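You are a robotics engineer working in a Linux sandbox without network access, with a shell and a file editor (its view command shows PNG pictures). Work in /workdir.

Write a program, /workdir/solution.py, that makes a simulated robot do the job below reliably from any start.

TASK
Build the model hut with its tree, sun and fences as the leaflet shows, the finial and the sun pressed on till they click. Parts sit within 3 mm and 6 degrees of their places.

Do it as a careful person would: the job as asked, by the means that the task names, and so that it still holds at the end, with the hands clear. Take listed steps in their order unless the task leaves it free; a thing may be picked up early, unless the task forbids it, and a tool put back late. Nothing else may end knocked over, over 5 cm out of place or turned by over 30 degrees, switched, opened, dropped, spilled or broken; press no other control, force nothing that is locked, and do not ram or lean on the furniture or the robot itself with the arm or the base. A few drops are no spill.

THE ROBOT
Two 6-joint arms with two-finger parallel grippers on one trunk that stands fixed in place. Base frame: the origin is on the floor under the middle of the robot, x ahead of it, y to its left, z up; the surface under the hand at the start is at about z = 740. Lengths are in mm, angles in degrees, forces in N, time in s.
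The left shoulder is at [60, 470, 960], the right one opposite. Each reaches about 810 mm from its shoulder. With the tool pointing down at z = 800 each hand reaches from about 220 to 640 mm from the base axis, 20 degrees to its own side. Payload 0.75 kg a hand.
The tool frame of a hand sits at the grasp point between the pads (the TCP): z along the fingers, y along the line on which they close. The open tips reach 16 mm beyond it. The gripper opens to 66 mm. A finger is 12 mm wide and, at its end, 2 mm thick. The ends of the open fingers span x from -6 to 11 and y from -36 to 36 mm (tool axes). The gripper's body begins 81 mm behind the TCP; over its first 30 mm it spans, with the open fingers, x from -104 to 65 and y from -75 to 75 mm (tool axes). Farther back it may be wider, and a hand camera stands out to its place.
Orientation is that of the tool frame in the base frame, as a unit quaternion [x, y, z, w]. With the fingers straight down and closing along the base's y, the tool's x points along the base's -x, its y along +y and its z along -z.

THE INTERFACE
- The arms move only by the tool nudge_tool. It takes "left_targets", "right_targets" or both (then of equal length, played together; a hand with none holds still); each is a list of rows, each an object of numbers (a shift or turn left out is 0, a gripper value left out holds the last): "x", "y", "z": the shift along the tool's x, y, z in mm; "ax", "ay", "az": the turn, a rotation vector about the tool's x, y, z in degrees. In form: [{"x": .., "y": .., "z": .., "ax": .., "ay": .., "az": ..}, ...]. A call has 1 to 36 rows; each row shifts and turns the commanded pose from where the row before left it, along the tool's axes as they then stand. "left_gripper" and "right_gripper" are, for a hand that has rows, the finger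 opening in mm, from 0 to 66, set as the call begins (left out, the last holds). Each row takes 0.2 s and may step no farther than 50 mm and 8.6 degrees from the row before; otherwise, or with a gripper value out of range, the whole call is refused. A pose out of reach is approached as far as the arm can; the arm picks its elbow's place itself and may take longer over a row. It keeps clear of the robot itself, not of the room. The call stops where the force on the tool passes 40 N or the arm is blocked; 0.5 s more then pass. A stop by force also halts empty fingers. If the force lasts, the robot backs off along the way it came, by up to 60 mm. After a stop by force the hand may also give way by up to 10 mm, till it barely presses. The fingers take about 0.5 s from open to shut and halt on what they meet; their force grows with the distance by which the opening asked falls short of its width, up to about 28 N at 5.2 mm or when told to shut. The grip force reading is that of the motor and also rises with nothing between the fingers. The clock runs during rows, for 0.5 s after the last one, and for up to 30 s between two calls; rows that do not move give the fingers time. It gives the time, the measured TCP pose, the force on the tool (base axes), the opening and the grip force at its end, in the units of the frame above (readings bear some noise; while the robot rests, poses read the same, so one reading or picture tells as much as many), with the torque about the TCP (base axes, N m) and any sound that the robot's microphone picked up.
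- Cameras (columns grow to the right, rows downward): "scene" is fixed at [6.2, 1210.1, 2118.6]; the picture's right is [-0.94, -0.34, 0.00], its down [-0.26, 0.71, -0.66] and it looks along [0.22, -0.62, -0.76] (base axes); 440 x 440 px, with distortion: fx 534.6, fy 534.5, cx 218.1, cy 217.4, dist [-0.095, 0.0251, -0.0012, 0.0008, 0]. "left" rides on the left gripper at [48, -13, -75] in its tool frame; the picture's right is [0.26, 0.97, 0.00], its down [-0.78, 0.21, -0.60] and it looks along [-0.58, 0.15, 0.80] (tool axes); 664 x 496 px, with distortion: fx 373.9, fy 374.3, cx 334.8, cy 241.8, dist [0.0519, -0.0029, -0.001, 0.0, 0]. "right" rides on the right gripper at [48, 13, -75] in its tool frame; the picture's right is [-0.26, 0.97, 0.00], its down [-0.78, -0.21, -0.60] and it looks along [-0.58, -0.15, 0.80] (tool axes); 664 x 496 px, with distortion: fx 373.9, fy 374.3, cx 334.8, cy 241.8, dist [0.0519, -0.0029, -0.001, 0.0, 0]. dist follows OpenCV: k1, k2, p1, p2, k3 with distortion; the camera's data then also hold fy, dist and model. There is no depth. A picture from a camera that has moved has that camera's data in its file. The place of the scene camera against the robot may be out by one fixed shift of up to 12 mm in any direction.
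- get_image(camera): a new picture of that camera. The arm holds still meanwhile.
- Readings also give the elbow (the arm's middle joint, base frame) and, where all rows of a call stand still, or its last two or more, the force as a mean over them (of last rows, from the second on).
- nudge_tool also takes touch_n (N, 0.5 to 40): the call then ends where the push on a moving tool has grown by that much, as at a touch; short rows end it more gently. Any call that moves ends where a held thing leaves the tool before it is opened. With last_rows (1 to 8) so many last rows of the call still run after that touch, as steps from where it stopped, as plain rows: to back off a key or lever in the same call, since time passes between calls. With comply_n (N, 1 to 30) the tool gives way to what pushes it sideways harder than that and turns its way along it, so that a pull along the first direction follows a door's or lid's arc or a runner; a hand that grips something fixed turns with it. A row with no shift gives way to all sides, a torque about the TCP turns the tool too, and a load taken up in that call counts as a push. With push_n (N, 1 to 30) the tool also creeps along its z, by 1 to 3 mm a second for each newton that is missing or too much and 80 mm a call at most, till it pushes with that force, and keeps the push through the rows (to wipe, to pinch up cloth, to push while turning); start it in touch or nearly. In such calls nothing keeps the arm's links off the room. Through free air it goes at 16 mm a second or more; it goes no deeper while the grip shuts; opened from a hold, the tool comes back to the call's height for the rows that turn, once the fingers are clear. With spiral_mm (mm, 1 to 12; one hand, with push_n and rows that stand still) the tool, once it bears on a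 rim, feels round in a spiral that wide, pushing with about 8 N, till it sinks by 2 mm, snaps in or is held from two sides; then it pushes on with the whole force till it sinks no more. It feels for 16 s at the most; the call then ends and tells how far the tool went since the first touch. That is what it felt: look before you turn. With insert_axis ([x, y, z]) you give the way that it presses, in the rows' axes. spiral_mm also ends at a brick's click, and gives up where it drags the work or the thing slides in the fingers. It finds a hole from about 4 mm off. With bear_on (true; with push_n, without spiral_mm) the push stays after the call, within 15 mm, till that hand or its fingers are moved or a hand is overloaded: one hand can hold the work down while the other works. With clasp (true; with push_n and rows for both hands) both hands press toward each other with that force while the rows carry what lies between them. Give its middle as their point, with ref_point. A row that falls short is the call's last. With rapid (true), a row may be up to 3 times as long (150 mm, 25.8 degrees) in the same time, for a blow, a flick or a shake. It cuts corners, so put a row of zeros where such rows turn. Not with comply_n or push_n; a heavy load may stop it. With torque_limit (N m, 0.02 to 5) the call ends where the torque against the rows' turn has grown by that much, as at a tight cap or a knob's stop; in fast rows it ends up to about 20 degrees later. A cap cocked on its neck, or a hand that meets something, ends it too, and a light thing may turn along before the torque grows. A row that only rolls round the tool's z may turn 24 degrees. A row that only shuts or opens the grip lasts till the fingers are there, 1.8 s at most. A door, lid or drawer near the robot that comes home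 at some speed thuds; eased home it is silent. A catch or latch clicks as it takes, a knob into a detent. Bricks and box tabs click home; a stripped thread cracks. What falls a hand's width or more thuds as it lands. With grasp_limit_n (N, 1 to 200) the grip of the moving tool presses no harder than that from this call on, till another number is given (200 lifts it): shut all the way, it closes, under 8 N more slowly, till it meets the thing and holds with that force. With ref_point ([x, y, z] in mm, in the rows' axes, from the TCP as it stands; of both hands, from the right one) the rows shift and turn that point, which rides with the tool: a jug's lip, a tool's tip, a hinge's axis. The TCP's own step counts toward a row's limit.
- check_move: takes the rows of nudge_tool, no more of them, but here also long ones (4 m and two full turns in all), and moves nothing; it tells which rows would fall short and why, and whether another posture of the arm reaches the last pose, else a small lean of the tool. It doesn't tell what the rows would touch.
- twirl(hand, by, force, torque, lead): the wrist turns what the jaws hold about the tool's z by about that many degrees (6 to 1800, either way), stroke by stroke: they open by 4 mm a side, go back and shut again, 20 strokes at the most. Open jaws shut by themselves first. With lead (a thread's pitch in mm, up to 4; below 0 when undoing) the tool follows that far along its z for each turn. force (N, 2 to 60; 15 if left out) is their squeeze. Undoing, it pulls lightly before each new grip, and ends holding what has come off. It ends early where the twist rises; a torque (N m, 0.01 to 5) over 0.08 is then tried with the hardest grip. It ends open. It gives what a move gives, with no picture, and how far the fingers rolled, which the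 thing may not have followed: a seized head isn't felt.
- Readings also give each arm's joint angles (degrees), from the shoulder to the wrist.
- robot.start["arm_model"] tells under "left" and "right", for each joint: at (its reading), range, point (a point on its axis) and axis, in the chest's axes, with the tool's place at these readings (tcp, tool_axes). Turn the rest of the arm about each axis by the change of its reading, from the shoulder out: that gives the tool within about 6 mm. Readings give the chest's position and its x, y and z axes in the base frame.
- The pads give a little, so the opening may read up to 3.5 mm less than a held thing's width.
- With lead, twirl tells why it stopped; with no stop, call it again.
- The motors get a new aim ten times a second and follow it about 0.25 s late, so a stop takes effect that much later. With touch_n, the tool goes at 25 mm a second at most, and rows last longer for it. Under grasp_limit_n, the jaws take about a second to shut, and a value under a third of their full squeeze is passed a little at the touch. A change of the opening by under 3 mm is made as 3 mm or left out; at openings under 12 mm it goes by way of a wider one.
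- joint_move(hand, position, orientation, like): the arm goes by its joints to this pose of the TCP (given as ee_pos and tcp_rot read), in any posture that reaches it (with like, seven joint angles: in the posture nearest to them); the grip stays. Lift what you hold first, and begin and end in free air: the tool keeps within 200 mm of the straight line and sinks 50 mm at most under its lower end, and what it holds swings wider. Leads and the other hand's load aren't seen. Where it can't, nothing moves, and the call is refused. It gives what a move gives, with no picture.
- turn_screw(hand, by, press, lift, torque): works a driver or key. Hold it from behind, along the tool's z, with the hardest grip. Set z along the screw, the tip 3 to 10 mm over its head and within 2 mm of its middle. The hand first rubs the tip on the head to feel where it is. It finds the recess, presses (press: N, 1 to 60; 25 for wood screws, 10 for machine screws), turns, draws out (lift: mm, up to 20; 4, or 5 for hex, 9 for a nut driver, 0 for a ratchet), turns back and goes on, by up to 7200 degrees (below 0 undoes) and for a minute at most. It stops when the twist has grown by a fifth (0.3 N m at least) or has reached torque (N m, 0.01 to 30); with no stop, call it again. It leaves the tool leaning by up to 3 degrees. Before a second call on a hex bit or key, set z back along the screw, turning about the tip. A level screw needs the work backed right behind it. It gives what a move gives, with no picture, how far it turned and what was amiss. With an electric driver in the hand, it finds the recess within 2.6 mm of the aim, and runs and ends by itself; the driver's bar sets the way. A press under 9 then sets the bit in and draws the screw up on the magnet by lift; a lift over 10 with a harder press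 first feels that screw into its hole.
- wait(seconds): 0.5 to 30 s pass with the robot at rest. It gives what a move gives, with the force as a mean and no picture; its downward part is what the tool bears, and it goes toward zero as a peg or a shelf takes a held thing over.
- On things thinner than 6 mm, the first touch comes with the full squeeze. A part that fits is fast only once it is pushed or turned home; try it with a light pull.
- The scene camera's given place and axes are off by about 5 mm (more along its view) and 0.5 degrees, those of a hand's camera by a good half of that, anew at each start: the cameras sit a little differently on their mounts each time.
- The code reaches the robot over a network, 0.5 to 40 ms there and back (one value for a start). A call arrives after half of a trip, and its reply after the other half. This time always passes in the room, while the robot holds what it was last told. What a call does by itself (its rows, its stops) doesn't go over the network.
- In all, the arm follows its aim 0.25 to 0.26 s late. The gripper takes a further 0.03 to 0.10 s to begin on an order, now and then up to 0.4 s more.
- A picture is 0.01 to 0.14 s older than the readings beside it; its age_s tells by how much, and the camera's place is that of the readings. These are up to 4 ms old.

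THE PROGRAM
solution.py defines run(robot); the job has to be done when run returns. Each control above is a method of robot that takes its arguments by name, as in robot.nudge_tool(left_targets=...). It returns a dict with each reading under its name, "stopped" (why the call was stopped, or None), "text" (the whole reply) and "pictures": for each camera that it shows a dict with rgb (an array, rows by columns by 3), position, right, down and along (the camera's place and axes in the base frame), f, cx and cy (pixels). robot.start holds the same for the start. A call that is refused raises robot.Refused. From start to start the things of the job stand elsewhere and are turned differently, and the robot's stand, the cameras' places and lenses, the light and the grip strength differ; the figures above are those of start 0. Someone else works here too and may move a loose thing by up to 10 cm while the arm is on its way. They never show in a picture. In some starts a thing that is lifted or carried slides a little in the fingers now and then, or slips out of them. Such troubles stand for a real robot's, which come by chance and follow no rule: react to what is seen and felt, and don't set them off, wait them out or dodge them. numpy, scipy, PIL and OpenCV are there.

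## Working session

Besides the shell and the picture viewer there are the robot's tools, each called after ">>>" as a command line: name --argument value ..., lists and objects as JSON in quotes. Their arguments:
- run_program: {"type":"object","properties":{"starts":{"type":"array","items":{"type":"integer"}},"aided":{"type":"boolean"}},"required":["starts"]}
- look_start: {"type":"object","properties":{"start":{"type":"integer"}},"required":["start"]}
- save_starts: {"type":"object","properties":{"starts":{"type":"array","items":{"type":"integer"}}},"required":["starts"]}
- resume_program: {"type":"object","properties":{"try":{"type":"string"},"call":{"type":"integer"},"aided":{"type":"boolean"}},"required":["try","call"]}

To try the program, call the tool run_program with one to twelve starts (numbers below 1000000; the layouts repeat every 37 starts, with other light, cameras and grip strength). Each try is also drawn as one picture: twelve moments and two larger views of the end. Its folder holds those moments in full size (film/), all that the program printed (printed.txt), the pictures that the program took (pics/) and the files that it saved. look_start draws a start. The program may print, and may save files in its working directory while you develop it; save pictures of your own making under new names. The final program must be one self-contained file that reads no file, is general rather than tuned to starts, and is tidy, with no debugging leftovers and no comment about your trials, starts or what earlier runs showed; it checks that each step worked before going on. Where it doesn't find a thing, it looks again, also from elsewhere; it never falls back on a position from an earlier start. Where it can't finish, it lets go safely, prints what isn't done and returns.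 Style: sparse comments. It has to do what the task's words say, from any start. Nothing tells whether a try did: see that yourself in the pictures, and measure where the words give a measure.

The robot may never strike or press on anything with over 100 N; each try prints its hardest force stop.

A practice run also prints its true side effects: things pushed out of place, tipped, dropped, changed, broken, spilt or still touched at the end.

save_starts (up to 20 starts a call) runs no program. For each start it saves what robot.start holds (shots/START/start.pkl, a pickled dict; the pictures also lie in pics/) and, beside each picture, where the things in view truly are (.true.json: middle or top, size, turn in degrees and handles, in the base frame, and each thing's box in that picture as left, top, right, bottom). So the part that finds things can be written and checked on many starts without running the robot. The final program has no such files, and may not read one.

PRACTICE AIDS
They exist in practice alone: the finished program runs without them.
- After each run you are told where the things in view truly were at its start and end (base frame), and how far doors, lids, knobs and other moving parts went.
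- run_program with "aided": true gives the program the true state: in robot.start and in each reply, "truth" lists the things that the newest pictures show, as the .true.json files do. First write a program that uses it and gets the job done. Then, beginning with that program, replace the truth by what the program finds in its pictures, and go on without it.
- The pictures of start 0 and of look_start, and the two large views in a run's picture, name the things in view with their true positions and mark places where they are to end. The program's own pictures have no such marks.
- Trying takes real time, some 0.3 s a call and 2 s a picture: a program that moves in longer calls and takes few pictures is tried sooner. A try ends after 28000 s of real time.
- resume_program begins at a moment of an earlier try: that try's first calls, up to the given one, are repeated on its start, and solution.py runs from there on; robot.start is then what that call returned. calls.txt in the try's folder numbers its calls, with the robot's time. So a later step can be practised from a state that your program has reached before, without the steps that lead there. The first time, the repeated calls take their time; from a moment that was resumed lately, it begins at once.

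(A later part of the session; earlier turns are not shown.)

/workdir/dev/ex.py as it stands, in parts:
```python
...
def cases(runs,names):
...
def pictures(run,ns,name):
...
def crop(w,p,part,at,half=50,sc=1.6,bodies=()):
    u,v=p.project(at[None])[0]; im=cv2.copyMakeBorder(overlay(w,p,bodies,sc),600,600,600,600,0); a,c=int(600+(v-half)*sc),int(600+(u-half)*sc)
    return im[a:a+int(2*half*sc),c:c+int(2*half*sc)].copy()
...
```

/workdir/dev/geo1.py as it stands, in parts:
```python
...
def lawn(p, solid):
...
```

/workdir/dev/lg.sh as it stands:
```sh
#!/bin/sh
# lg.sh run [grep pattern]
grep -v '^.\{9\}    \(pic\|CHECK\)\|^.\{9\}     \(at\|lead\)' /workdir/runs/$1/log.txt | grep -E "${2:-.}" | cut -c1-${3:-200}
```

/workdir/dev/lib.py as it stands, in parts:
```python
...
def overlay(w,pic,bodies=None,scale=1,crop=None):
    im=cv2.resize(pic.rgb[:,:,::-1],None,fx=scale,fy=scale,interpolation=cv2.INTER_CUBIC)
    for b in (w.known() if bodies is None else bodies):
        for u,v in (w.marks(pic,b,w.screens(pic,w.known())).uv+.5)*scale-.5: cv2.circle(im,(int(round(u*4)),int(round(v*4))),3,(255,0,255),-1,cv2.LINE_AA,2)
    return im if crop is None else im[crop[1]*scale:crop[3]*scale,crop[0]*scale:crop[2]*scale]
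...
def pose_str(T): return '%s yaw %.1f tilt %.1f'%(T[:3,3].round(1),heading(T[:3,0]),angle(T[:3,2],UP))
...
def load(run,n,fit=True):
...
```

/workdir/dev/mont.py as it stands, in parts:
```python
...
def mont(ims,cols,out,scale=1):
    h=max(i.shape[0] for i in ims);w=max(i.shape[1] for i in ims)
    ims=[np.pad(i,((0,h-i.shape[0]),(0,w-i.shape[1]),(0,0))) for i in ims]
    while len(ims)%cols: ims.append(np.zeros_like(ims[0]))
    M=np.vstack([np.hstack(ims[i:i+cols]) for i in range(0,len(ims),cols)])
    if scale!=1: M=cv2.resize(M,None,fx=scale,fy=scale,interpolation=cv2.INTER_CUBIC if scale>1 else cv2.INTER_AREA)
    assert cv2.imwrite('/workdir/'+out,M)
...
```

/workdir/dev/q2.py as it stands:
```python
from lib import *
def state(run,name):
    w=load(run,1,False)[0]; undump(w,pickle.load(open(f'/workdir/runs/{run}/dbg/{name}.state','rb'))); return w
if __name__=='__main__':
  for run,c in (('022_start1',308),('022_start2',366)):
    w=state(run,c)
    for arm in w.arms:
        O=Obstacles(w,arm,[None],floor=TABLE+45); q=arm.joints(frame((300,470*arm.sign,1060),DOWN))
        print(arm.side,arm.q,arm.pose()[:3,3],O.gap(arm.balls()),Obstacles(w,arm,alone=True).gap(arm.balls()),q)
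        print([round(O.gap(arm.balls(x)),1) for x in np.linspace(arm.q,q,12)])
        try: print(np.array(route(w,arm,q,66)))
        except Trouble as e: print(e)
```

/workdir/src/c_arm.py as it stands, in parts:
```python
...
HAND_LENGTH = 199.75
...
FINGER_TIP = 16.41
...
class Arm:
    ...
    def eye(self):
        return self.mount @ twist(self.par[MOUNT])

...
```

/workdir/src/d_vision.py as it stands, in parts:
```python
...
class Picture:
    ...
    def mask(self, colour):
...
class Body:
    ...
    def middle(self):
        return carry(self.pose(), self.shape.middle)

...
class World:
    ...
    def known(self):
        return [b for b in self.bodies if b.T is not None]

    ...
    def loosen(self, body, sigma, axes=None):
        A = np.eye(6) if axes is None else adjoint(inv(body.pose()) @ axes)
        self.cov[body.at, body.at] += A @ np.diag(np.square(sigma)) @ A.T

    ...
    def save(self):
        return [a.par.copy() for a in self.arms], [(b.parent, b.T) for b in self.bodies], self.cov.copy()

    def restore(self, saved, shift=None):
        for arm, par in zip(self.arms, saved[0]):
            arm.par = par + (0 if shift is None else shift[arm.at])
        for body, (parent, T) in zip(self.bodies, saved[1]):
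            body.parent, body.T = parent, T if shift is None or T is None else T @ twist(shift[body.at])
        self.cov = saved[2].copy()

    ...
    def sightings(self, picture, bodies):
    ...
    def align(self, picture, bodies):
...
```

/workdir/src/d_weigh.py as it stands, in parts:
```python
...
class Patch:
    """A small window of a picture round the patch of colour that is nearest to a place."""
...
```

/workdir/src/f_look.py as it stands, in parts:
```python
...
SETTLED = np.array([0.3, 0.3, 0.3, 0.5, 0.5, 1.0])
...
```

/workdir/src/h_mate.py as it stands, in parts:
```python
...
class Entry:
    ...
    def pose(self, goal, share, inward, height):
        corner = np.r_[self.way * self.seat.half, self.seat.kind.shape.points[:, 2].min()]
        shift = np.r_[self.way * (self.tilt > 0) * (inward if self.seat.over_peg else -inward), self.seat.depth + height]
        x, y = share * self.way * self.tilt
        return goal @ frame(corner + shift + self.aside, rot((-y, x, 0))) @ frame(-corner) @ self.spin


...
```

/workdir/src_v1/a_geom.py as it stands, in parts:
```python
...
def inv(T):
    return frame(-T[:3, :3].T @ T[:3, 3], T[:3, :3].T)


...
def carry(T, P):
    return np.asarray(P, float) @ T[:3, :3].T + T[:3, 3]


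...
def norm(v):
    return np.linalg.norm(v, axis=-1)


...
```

View /workdir/v/a.png

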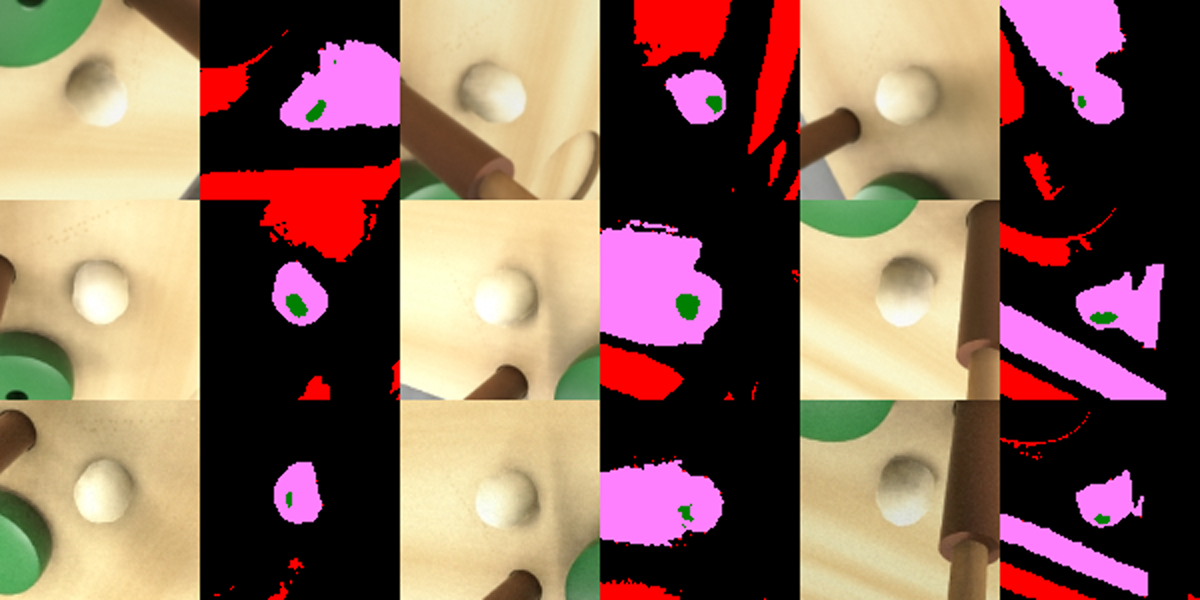

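```bash
cd /workdir; ls runs; for r in runs/02[0-2]*; do echo == $r; dev/lg.sh $(basename $r) 'TROUBLE' 170; done; ls runs/022_start13; python - <<'E'
import json,glob
for s in range(0,37,3):
    f=sorted(glob.glob(f'/workdir/shots/{s}/pics/*scene*.true.json'))[0]
    d=json.load(open(f))
    d=d if isinstance(d,list) else d.get('things',d)
    if s==0: print([t for t in d if 'fin' in str(t.get('name'))][:1] if isinstance(d,list) else list(d)[:5])
E
```

```text
002_start1
004_start0
005_start0
006_start0
007_start15
007_start17
007_start29
007_start34
007_start5
007_start8
008_start0
009_start0
010_start8
011_start8
012_start0
012_start13
012_start9
013_start0
013_start13
013_start9
014_start0
015_start0
016_start0
017_start0
018_start0
019_start0
020_start0
021_start0
022_start1
022_start13
022_start14
022_start2
== runs/020_start0
 704  150 TROUBLE the small crown is not where it was | close_on < take < fill pic 26
 936  481 TROUBLE the sun does not go in | mate < fill pic 78
 995  594 TROUBLE no free way | route < travel < close_on < take < fill pic 98
1029  651 TROUBLE no free way | route < travel < set_down < fill pic 111
1033  657 TROUBLE no free way | route < travel < set_down < put_away < clear_hands pic 112
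1034  661 TROUBLE no free way | route < travel < set_down < put_away < clear_hands pic 113
1035  664 TROUBLE no free way | route < travel < set_down < put_away < clear_hands pic 114
== runs/021_start0
 780  127 TROUBLE the sun is not to be seen | fill pic 2
== runs/022_start1
 308  366 TROUBLE no free way | route < travel < park < close_on < take < fill pic 68
 309  367 TROUBLE no free way | route < travel < park < survey pic 68
 309  367 TROUBLE no free way | route < travel < park < survey pic 68
 309  367 TROUBLE no free way | route < travel < park < survey pic 68
 309  368 TROUBLE no free way | route < travel < park < survey pic 68
 309  368 TROUBLE no free way | route < travel < park < survey pic 68
== runs/022_start13
  72   98 TROUBLE the fingers missed the sockets | slide_lawn < bring_lawn pic 22
 540  740 TROUBLE the finial is not to be seen | fill pic 118
 601  873 TROUBLE the finial is not to be seen | fill pic 146
 657  998 TROUBLE the finial is not to be seen | fill pic 172
 695 1086 TROUBLE the finial is not to be seen | fill pic 190
 729 1168 TROUBLE the finial is not to be seen | fill pic 206
 769 1265 TROUBLE the finial is not to be seen | fill pic 225
== runs/022_start14
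 443  550 TROUBLE the finial is not to be seen | fill pic 99
 482  610 TROUBLE the finial is not to be seen | fill pic 117
 529  687 TROUBLE the finial is not to be seen | fill pic 140
 580  767 TROUBLE the finial is not to be seen | fill pic 163
 624  841 TROUBLE the finial is not to be seen | fill pic 183
 660  899 TROUBLE the finial is not to be seen | fill pic 200
== runs/022_start2
 284  352 TROUBLE out of reach | trace < enter < enter < mate < fill pic 67
 366  466 TROUBLE no free way | route < travel < park < close_on < take < fill pic 90
 543  692 TROUBLE the finial is not to be seen | fill pic 132
 595  771 TROUBLE the finial is not to be seen | fill pic 155
 633  834 TROUBLE the finial is not to be seen | fill pic 173
 666  894 TROUBLE the finial is not to be seen | fill pic 189
 707  965 TROUBLE the finial is not to be seen | fill pic 207
 755 1071 TROUBLE the finial is not to be seen | fill pic 229
calls.txt
dbg
film
film.png
log.txt
pics
printed.txt
solution.py
[]
```

```bash
cd /workdir; cat > dev/q.py <<'E'
from ex import *
ims=[]
def relmask(p,k=61):
    p.mask('cream'); h=p.hsv
    sat=np.clip(h[...,1]*255,0,255).astype(np.uint8); val=np.clip(h[...,2]*100,0,255).astype(np.uint8)
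    ls=cv2.medianBlur(sat,k).astype(float)/255; lv=cv2.medianBlur(val,k).astype(float)/100
    return h[...,1]-ls,h[...,2]/np.maximum(lv,.1)
for run,ns,name,place in [c for r in ('022_start2','022_start13','022_start14') for c in cases([r],['finial'])[:1]]:
    w,pics,part=pictures(run,ns,name)
    pics+=[load(run,n,False)[1] for n in (10,11,12)]
    for k,p in enumerate(pics):
        if k>2: p.arm=w.arms[1]
        P=Patch(w,p,part,place); M=np.c_[np.eye(2),-P.origin]*P.zoom
        ds,rv=relmask(p,81 if k<3 else 81)
        W=lambda a: cv2.warpAffine(a,M,(100,100))
        g=lambda a: np.dstack([W(np.clip(a,0,255).astype(np.uint8))]*3)
        ims.append(np.hstack([W(p.rgb[:,:,::-1].copy()),g(128-ds*800),g(128+(rv-1)*400)]))
mont(ims,3,'v/a.png',1.5)
E
python dev/q.py
```

```text
(no output)
```

View /workdir/v/a.png

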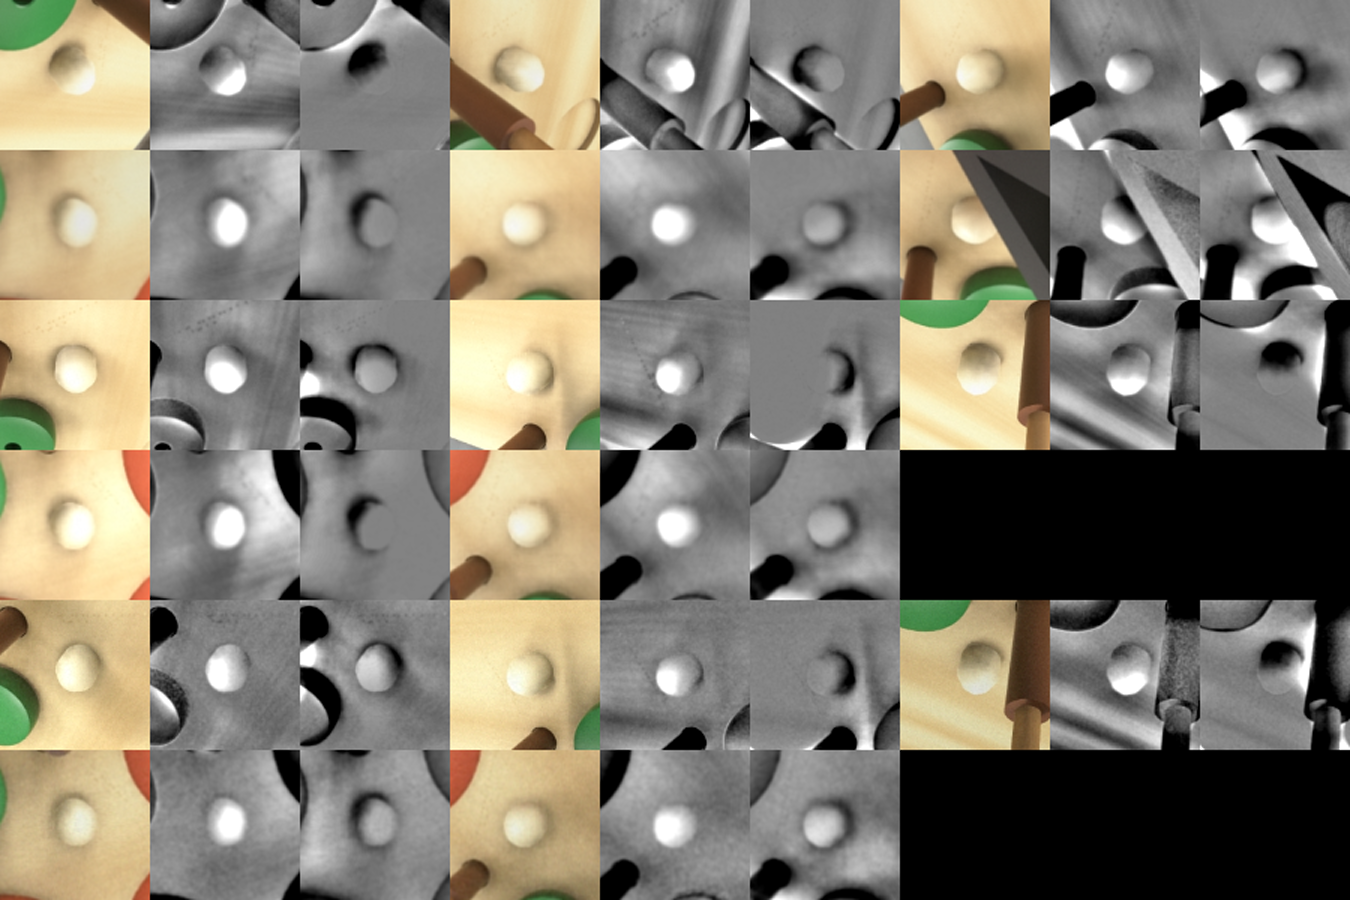

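```bash
cd /workdir; dev/lg.sh 022_start13 'SURVEY|EXAMINE|REPLY|TROUBLE' 220 | head -40; echo; dev/lg.sh 022_start14 'SURVEY|EXAMINE|REPLY|TROUBLE' 200 | head -30;  echo; dev/lg.sh 022_start2 'SURVEY|EXAMINE|REPLY|TROUBLE' 200 | head -24
```

```text
   0    0 SURVEY 1 pic 1
  30   51 EXAMINE small crown True [ 544. -496.  778.] [ 550.  -507.8  766.6] yaw -145 tilt 179.9 pic 14
  37   68 EXAMINE sun True [372. 536. 767.] [365.4 532.6 768.8] yaw -96 tilt 151.6 pic 17
  72   98 TROUBLE the fingers missed the sockets | slide_lawn < bring_lawn pic 22
  73   99 SURVEY 2 pic 23
 540  740 EXAMINE finial False [ 443. -367.  772.] [ 442.3 -367.3  758. ] yaw -6 tilt 0.0 pic 118
 540  740 TROUBLE the finial is not to be seen | fill pic 118
 540  740 SURVEY 3 pic 119
 564  782 EXAMINE trunk True [ 438. -415.  802.] [ 437.6 -415.3  820.9] yaw -74 tilt 179.8 pic 129
 570  798 EXAMINE large crown True [ 497. -409.  769.] [ 497.3 -409.1  757.6] yaw 1 tilt 0.1 pic 132
 576  813 EXAMINE small crown True [ 550. -508.  753.] [ 550.3 -508.   767. ] yaw -60 tilt 178.9 pic 135
 583  828 EXAMINE finial False [588. 240. 764.] [ 443.3 -367.6  758. ] yaw -6 tilt 0.0 pic 138
 590  844 EXAMINE finial False [236. -76. 776.] [ 443.3 -367.7  758. ] yaw -6 tilt 0.0 pic 141
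 595  854 REPLY stopped in row 22 (right hand): the force on the tool passed its limit at 59 N (the readings are from after the stop); the commanded pose is now the measured one ["right joints allow a turn about the tool
 595  857 EXAMINE finial False [ 443. -368.  772.] [ 443.3 -367.7  758. ] yaw -6 tilt 0.0 pic 143
 601  873 EXAMINE finial False [ 608. -236.  764.] [ 443.3 -367.7  758. ] yaw -6 tilt 0.0 pic 146
 601  873 TROUBLE the finial is not to be seen | fill pic 146
 601  873 SURVEY 4 pic 147
 631  928 EXAMINE trunk True [ 424. -428.  773.] [ 424.2 -423.5  745.9] yaw -9 tilt 0.1 pic 160
 637  947 EXAMINE large crown True [ 484. -420.  775.] [ 486.1 -418.6  757.7] yaw 3 tilt 0.1 pic 163
 644  966 EXAMINE finial False [588. 236. 764.] None pic 166
 651  984 EXAMINE finial False [ 320. -192.  764.] None pic 169
 657  998 EXAMINE finial False [ 548. -456.  776.] None pic 172
 657  998 TROUBLE the finial is not to be seen | fill pic 172
 657  998 SURVEY 5 pic 173
 683 1053 EXAMINE finial False [ 480. -304.  764.] None pic 184
 689 1070 EXAMINE finial False [ 592. -316.  764.] None pic 187
 695 1086 EXAMINE finial False [ 588. -260.  776.] None pic 190
 695 1086 TROUBLE the finial is not to be seen | fill pic 190
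 695 1086 SURVEY 6 pic 191
 717 1135 EXAMINE finial False [ 576. -468.  752.] None pic 200
 723 1152 EXAMINE finial False [ 480. -304.  764.] None pic 203
 729 1168 EXAMINE finial False [ 404. -444.  752.] None pic 206
 729 1168 TROUBLE the finial is not to be seen | fill pic 206
 729 1168 SURVEY 7 pic 207
 757 1232 EXAMINE finial False [ 400. -444.  752.] None pic 219
 763 1251 EXAMINE finial False [ 592. -312.  764.] None pic 222
 769 1265 EXAMINE finial False [ 436. -380.  776.] None pic 225
 769 1265 TROUBLE the finial is not to be seen | fill pic 225

   0    0 SURVEY 1 pic 1
  30   47 EXAMINE small crown True [ 640. -404.  766.] [ 647.1 -406.2  740.3] yaw 1 tilt 0.1 pic 14
  37   61 EXAMINE sun True [452. 208. 767.] [449.3 206.8 757.7] yaw 2 tilt 0.0 pic 17
 443  550 EXAMINE finial False [ 467. -350.  772.] [ 466.6 -350.6  758. ] yaw 2 tilt 0.0 pic 99
 443  550 TROUBLE the finial is not to be seen | fill pic 99
 443  550 SURVEY 2 pic 100
 469  587 EXAMINE finial False [ 616. -264.  764.] [ 466.9 -350.5  758. ] yaw 2 tilt 0.0 pic 111
 475  596 EXAMINE finial False [ 464. -344.  776.] [ 466.8 -350.5  758. ] yaw 2 tilt 0.0 pic 114
 482  610 EXAMINE finial False [612. 316. 764.] [ 466.8 -350.5  758. ] yaw 2 tilt 0.0 pic 117
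 482  610 TROUBLE the finial is not to be seen | fill pic 117
 482  610 SURVEY 3 pic 118
 505  645 EXAMINE large crown True [ 526. -385.  769.] [ 526.4 -385.4  757.8] yaw -3 tilt 0.1 pic 128
 511  657 EXAMINE small crown True [ 648. -406.  754.] [ 648.3 -406.3  740.2] yaw -3 tilt 0.0 pic 131
 517  669 EXAMINE finial False [ 332. -380.  764.] None pic 134
 523  678 EXAMINE finial False [ 364. -292.  764.] None pic 137
 529  687 EXAMINE finial False [ 332. -428.  752.] None pic 140
 529  687 TROUBLE the finial is not to be seen | fill pic 140
 529  687 SURVEY 4 pic 141
 553  720 EXAMINE trunk True [ 470. -399.  802.] [ 468.7 -399.5  822. ] yaw -74 tilt 179.7 pic 151
 559  731 EXAMINE large crown True [ 527. -386.  769.] [ 526.6 -385.8  757.4] yaw -1 tilt 0.2 pic 154
 567  746 EXAMINE finial False [620. 244. 764.] None pic 157
 574  759 EXAMINE finial False [680. 640. 764.] None pic 160
 580  767 EXAMINE finial False [612. 660. 752.] None pic 163
 580  767 TROUBLE the finial is not to be seen | fill pic 163
 580  767 SURVEY 5 pic 164
 609  813 EXAMINE finial False [ 616. -412.  764.] None pic 177
 617  828 EXAMINE finial False [624. 244. 764.] None pic 180
 624  841 EXAMINE finial False [ 472. -352.  776.] None pic 183
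 624  841 TROUBLE the finial is not to be seen | fill pic 183
 624  841 SURVEY 6 pic 184

   0    0 SURVEY 1 pic 1
  30   47 EXAMINE small roof True [ 356. -400.  781.] [ 339.6 -413.7  757.9] yaw 0 tilt 0.2 pic 14
  36   57 EXAMINE small crown True [ 592. -392.  778.] [ 593.5 -396.1  757.3] yaw 3 tilt 0.0 pic 17
  45   77 EXAMINE sun True [524. 268. 755.] [522.  267.  757.6] yaw -0 tilt 0.0 pic 20
 284  352 TROUBLE out of reach | trace < enter < enter < mate < fill pic 67
 296  372 SURVEY 2 pic 71
 321  413 EXAMINE small crown True [ 593. -396.  771.] [ 594.5 -394.9  757. ] yaw 0 tilt 0.0 pic 82
 366  466 TROUBLE no free way | route < travel < park < close_on < take < fill pic 90
 367  467 SURVEY 3 pic 91
 543  692 EXAMINE finial False [ 448. -368.  772.] [ 447.  -367.7  758. ] yaw -1 tilt 0.0 pic 132
 543  692 TROUBLE the finial is not to be seen | fill pic 132
 543  692 SURVEY 4 pic 133
 574  733 EXAMINE finial False [600. 316. 764.] [ 447. -368.  758.] yaw -2 tilt 0.0 pic 146
 581  745 EXAMINE finial False [ 588. -432.  776.] [ 447.2 -367.8  758. ] yaw -2 tilt 0.0 pic 149
 587  756 EXAMINE finial False [ 447. -368.  772.] [ 447.2 -367.9  758. ] yaw -2 tilt 0.0 pic 152
 595  771 EXAMINE finial False [600. 248. 764.] [ 447.2 -367.9  758. ] yaw -1 tilt 0.0 pic 155
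 595  771 TROUBLE the finial is not to be seen | fill pic 155
 595  771 SURVEY 5 pic 156
 620  812 EXAMINE finial False [ 532. -296.  752.] None pic 167
 627  824 EXAMINE finial False [328. 452. 776.] None pic 170
 633  834 EXAMINE finial False [364. 452. 764.] None pic 173
 633  834 TROUBLE the finial is not to be seen | fill pic 173
 633  834 SURVEY 6 pic 174
 654  869 EXAMINE finial False [ 588. -436.  776.] None pic 183
```

```bash
cd /workdir; cat > dev/q.py <<'E'
from ex import *
ims=[]
for run,ns in (('022_start13',range(119,127)),('022_start14',range(118,126)),('022_start14',range(141,149))):
    w,pics,part=pictures(run,list(ns),'trunk'); part.sure=True
    for name in ('trunk','large crown','small crown','finial'):
        part=[b for b in w.parts if b.kind.name==name][0]; out=[]
        if part.T is None: continue
        for n,p in zip(ns,pics):
            s=w.save(); w.loosen(part,SETTLED); r=w.align(p,[part]).get(part); 
            if r is not None:
                out.append((n,p.arm.side[0],round(r,2),[m.count for _,m,_ in w.sightings(p,[part])][0]))
                if name=='trunk': ims.append(crop(w,p,part,part.middle(),100,1.3,w.known()))
            w.restore(s)
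        print(run,name,out)
mont(ims,4,'v/a.png')
E
python dev/q.py
```

```text
022_start13 trunk []
022_start13 large crown []
022_start13 small crown []
022_start13 finial []
022_start14 trunk [(125, 'r', np.float64(0.95), 42)]
022_start14 large crown []
022_start14 small crown []
022_start14 trunk []
022_start14 large crown []
022_start14 small crown [(141, 'l', np.float64(0.88), 16)]
```

```bash
cd /workdir; grep -n '' runs/022_start13/log.txt | sed -n '/SLIDE/,/TAKE/p' | grep -v 'pic [0-9]* [lr] *$' | cut -c1-170 | head -70; sed -n '38,75p' runs/022_start13/calls.txt | cut -c1-200
```

```text
37:  37   71 SLIDE [464.7  47.  766. ] yaw -160 tilt 0.0 to [414.7  77.  766. ] yaw -175 tilt 0.0
38:  40   79    pic 18 l law:54 tra:99
39:  40   79    pic 18 l law:99 tra:94
40:  44   82    pic 19 l law:88 tra:100
41:  52   86    pic 20 l law:81 tra:97
42:  60   91    pic 21 l law:92 tra:97
43:  68   96    pic 22 l law:81 tra:100
44:  72   98 TROUBLE the fingers missed the sockets | slide_lawn < bring_lawn pic 22
45:  72   98    CHECKPOINT trouble1 call 72
46:  73   99 SURVEY 2 pic 23
47:  81  108    pic 23 l law:100
48:  81  108    pic 24 l law:98
49:  81  108    pic 25 l law:100
50:  81  108    pic 24 l tra:100
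51:  81  109    pic 25 l tra:100
52:  81  109    pic 26 l tra:100
53:  92  123    pic 27 r law:100
54:  92  123    pic 28 r law:98
55:  92  123    pic 29 r law:100
57:  92  123    pic 29 r tra:97
58:  92  123    pic 30 r tra:100
59:  92  124    pic 31 r tra:95
60:  92  130 SLIDE [464.7  46.8 766. ] yaw -160 tilt 0.0 to [414.7  76.8 766. ] yaw -175 tilt 0.0
61:  95  137    pic 32 l law:59 tra:100
62:  95  137    pic 32 l law:97 tra:100
63:  99  139    pic 33 l law:86 tra:97
64: 107  144    pic 34 l law:87 tra:100
65: 114  150     lead [-0.23  0.18 -0.12  0.18  0.55  1.48] err [3.75 1.31 3.03] F None [15.4, -10.7, -4.3] 63.7
66: 115  151     lead [-0.48  0.46 -0.32  0.29  0.94  2.48] err [2.13 2.59 3.43] F None [-5.2, 7.9, 2.6] 63.7
67: 120  155    pic 35 l law:100 tra:62
68: 122  158    pic 36 l law:100 tra:97 tra:66
69: 124  161    pic 37 l law:100 tra:99
70: 124  161  slid [418.3  77.9 766. ] yaw -172 tilt 0.0
71: 124  161    CHECKPOINT seat0 call 124
72: 124  162 TAKE post left cost 1.8 lean 20 [ 0.  0. 50.] 20 36 36 from [339.9 289.1 748. ] yaw -5 tilt 0.0 to [490.  27. 754.] pic 38
38 97.3 s nudge_tool
39 99.5 s nudge_tool
40 99.5 s get_image
41 101.2 s nudge_tool
42 102.1 s nudge_tool
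43 103.1 s nudge_tool
44 103.1 s get_image
45 104.2 s nudge_tool
46 105.1 s nudge_tool
47 106.1 s nudge_tool
48 107.6 s nudge_tool
49 108.6 s nudge_tool
50 109.5 s nudge_tool
51 110.5 s nudge_tool
52 110.5 s get_image
53 111.5 s nudge_tool
54 112.6 s nudge_tool
55 113.5 s nudge_tool
56 115.3 s nudge_tool
57 116.2 s nudge_tool
58 117.2 s nudge_tool
59 118.1 s nudge_tool
60 118.2 s get_image
61 119.2 s nudge_tool
62 120.2 s nudge_tool
63 121.1 s nudge_tool
64 122.9 s nudge_tool
65 123.8 s nudge_tool
66 124.8 s nudge_tool
67 125.7 s nudge_tool
68 125.7 s get_image
69 126.8 s nudge_tool
70 127.8 s nudge_tool
71 128.7 s nudge_tool
72 130.5 s nudge_tool
73 132.0 s nudge_tool
74 135.0 s nudge_tool
75 135.0 s get_image
```

```bash
cd /workdir; cat dev/v.py | head -30; cat > dev/q.py <<'E'
from ex import *
ims=[]
for n in (18,19,20,21,22,32,33,34):
    w,p=load('022_start13',n); a=p.arm
    w0,_=load('022_start13',n,False)
    tool=p.pose()@inv(a.eye())
    L=w.lawn.pose(); rel=inv(L)@tool
    print(n,pose_str(L),'tips',[carry(rel,(3.5,s*(a.gap/2+1.3),FINGER_TIP)).round(1) for s in (-1,1)],a.q.round(1),'F',a.reply['left_force'])
    if n in(19,20,33,34): ims.append(overlay(w,p,[w.lawn],1.0))
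mont(ims,2,'v/a.png')
E
python dev/q.py
```

```text
# usage: v.py run n[:u,v],... half scale cols [raw]
from lib import *
run,items=sys.argv[1],sys.argv[2].split('/'); half=int(sys.argv[3]); sc=float(sys.argv[4]); cols=int(sys.argv[5]); mode=sys.argv[6] if len(sys.argv)>6 else 'fit'
ims=[]
for it in items:
    n,*c=it.split(':'); w,p=load(run,int(n),mode!='prior'); u,v=map(int,c[0].split(',')) if c else (332,300)
    for m in (('raw','fit') if mode=='both' else (mode,)):
        im=overlay(w,p,[] if m=='raw' else None,sc)
        if half: im=im[max(0,int((v-half)*sc)):int((v+half)*sc),max(0,int((u-half)*sc)):int((u+half)*sc)]
        im=im.copy(); cv2.putText(im,n,(4,18),0,.6,(0,0,255),2); ims.append(im)
mont(ims,cols,'v/a.png')
18 [464.9  46.3 766. ] yaw -160.4 tilt 0.0 tips [array([  5. , -20.5,  36.1]), array([-63.5, -20.4,  37.9])] [-41.7  49.7  58.5  -3.   65.3  27.7] F [-0.1, 1.6, 3.8]
19 [464.9  46.4 766. ] yaw -160.4 tilt 0.0 tips [array([ 13. , -27.4,   4.7]), array([-55.5, -27.5,   4.5])] [-41.7  51.9  60.5  -3.9  63.3  28. ] F [-9.5, 8.3, 1.3]
20 [464.9  46.4 766. ] yaw -160.4 tilt 0.0 tips [array([ 12.5, -25.1,   4.2]), array([-56. , -25.1,   4.3])] [-41.8  52.1  60.3  -3.8  62.8  28. ] F [13.8, -11.7, -3.7]
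21 [464.9  46.5 766. ] yaw -160.4 tilt 0.0 tips [array([ 12.3, -24.1,  10.3]), array([-56.2, -24.5,  10.2])] [-41.8  51.8  59.6  -3.9  63.8  27.5] F [-9.8, 10.4, 0.7]
22 [464.8  46.5 766. ] yaw -160.4 tilt 0.0 tips [array([ 11.9, -25.8,   4.7]), array([-56.6, -26. ,   4.3])] [-41.6  52.3  59.8  -4.1  63.5  28. ] F [-2.5, 1.8, -4.9]
32 [464.6  46.5 766. ] yaw -160.4 tilt 0.0 tips [array([ 17. , -27.7,  23.9]), array([-51.5, -27.3,  24. ])] [-42.3  49.8  60.6  -3.3  65.3  27.5] F [-9.8, 10.0, 0.9]
33 [464.5  46.6 766. ] yaw -160.4 tilt 0.0 tips [array([ 11.9, -25.8,   2.9]), array([-56.6, -25.8,   2.9])] [-41.8  52.3  60.1  -3.8  63.1  28. ] F [11.0, -9.5, -2.8]
34 [464.5  46.6 766. ] yaw -160.4 tilt 0.0 tips [array([ 12.4, -25.7,   6.5]), array([-56.1, -25.9,   6.6])] [-41.8  51.8  60.3  -3.8  63.1  27.8] F [0.1, -0.2, -4.9]
```

```bash
cd /workdir; awk '$1>=262 && $1<=300' runs/022_start2/log.txt | grep -v 'pic [0-9]* [lr] *$' | cut -c1-200 | head -30; cat > dev/q.py <<'E'
from q2 import *
w=state('022_start2',284)
for a in w.arms: print(a.q, norm(a.pose()[:3,3]-HAND_LENGTH*a.pose()[:3,2]-a.shoulder), norm(a.reading[:3,3]-HAND_LENGTH*a.reading[:3,2]-a.shoulder))
print(pose_str(w.lawn.pose()))
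E
python dev/q.py
```

```text
 262  330    pic 64 r law:100 pw:100 pos:95 pos:86 pos:95 pos:90 pw:92
 262  330    pic 65 l law:100 tra:95 tra:100 pw:92 pos:68 pos:90 pos:100
 262  330  sight 0.96 hold [-11.02   0.09 -58.35] rel [ -5.55   0.43 100.43   0.29  -1.89   0.21] seat [-0.03 -0.18  0.05] pic 65
 263  331     at [ 1.37 -1.46 76.52 -0.24 -3.4  -0.06] err [-0.36 -1.46 -0.7 ] F [1.6, -2.8, 2.6]
 264  332     at [-0.02 -0.19 77.8  -0.11 -3.39  0.05] err [-1.75 -0.19  0.58] F [-8.0, 14.5, -2.6]
 265  332     at [ 2.77  0.15 72.84  0.07 -3.95  0.03] err [ 1.04  0.15 -1.38] F [6.9, -11.7, 0.1]
 266  333     at [ 2.63 -0.31 70.45 -0.06 -3.85  0.04] err [ 0.9  -0.31 -3.78] F [7.4, -12.8, 0.4]
 267  333     at [ 0.39  0.4  75.58 -0.15 -3.16 -0.07] err [-1.34  0.4   1.35] F [-1.0, 2.5, -4.7]
 268  334     at [ 2.7  -0.51 70.64 -0.21 -3.63 -0.08] err [ 0.97 -0.51 -3.59] F [9.3, -17.7, 0.6]
 269  335     at [ 1.22  0.73 75.27  0.12 -3.36  0.13] err [-0.52  0.73  1.05] F [0.4, 0.9, -5.2]
 270  338     at [-2.49 -0.13 69.92  0.23  0.4   0.07] err [-1.29 -0.13  5.92] F [7.7, -14.0, 3.3]
 271  339     at [-0.38  0.79 67.03  0.12  0.28 -0.03] err [-0.38  0.79  2.11] F [3.5, -7.8, 7.0]
 272  340     at [ 0.4   0.42 62.84  0.11  0.28 -0.16] err [0.4  0.42 0.8 ] F [4.0, -8.2, 6.8]
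 273  342     at [ 0.09  1.13 56.58  0.66  0.45 -0.23] err [0.09 1.13 7.74] F [0.9, -4.7, 7.5]
 273  342  ENTER pw False [-1.  1.] [3.5 0. ] [ 0.09  1.13 56.58  0.66  0.45 -0.23]
 277  345    pic 66 r law:99 pw:26 pos:96 pos:82 pos:88 pos:86 pw:85
 277  346    pic 67 l law:100 tra:100 tra:100 pw:41 pos:65 pos:72 pos:100 pw:100
 277  346    pic 66 r law:99 pw:87 pos:98 pos:80 pos:96 pos:25 pw:92
 277  347    pic 67 l law:100 tra:100 tra:100 pw:74 pos:70 pos:70 pos:100 pw:100
 277  347  sight 0.80 hold [  2.54   0.1  -58.66] rel [-13.26  -0.29  96.63  -0.25  19.95   0.1 ] seat [ 0.32 -0.04 -0.05] pic 67
 278  348     at [-4.98  1.36 83.06  0.41  4.25 -0.11] err [-3.24  1.36  5.84] F [-8.6, 13.3, -2.8]
 279  349     at [-1.21 -0.91 75.07 -0.17  3.15  0.3 ] err [ 0.52 -0.91 -2.15] F [-9.4, 14.8, -2.8]
 280  350     at [-0.3   0.63 73.17 -0.28  3.25 -0.05] err [ 1.43  0.63 -1.05] F [10.4, -16.2, 1.2]
 281  350     at [-2.3   0.34 72.73 -0.1   3.73 -0.16] err [-0.57  0.34 -1.49] F [11.6, -17.8, 1.1]
 282  351     at [-2.85 -0.27 76.42 -0.01  3.74  0.2 ] err [-1.12 -0.27  2.2 ] F [11.5, -17.4, 0.4]
 283  351     at [-2.69  1.81 77.66  0.73  3.59 -0.23] err [-0.96  1.81  3.44] F [-6.6, 9.2, -4.3]
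 284  352     at [-2.33  0.99 76.    0.1   3.76  0.2 ] err [-0.6   0.99  1.78] F [-2.1, 3.8, 1.0]
 284  352 TROUBLE out of reach | trace < enter < enter < mate < fill pic 67
 284  352    CHECKPOINT trouble1 call 284
 286  356 PUT AWAY plain wall
[-57.66  54.46  32.58  -3.06  92.6  -45.98] 596.1574056829456 595.3649631246342
[ 26.93  50.47  85.8   85.56  76.86 114.19] 482.9206760973104 482.0404064837087
[391.1  39.7 766. ] yaw 76.9 tilt 0.0
```

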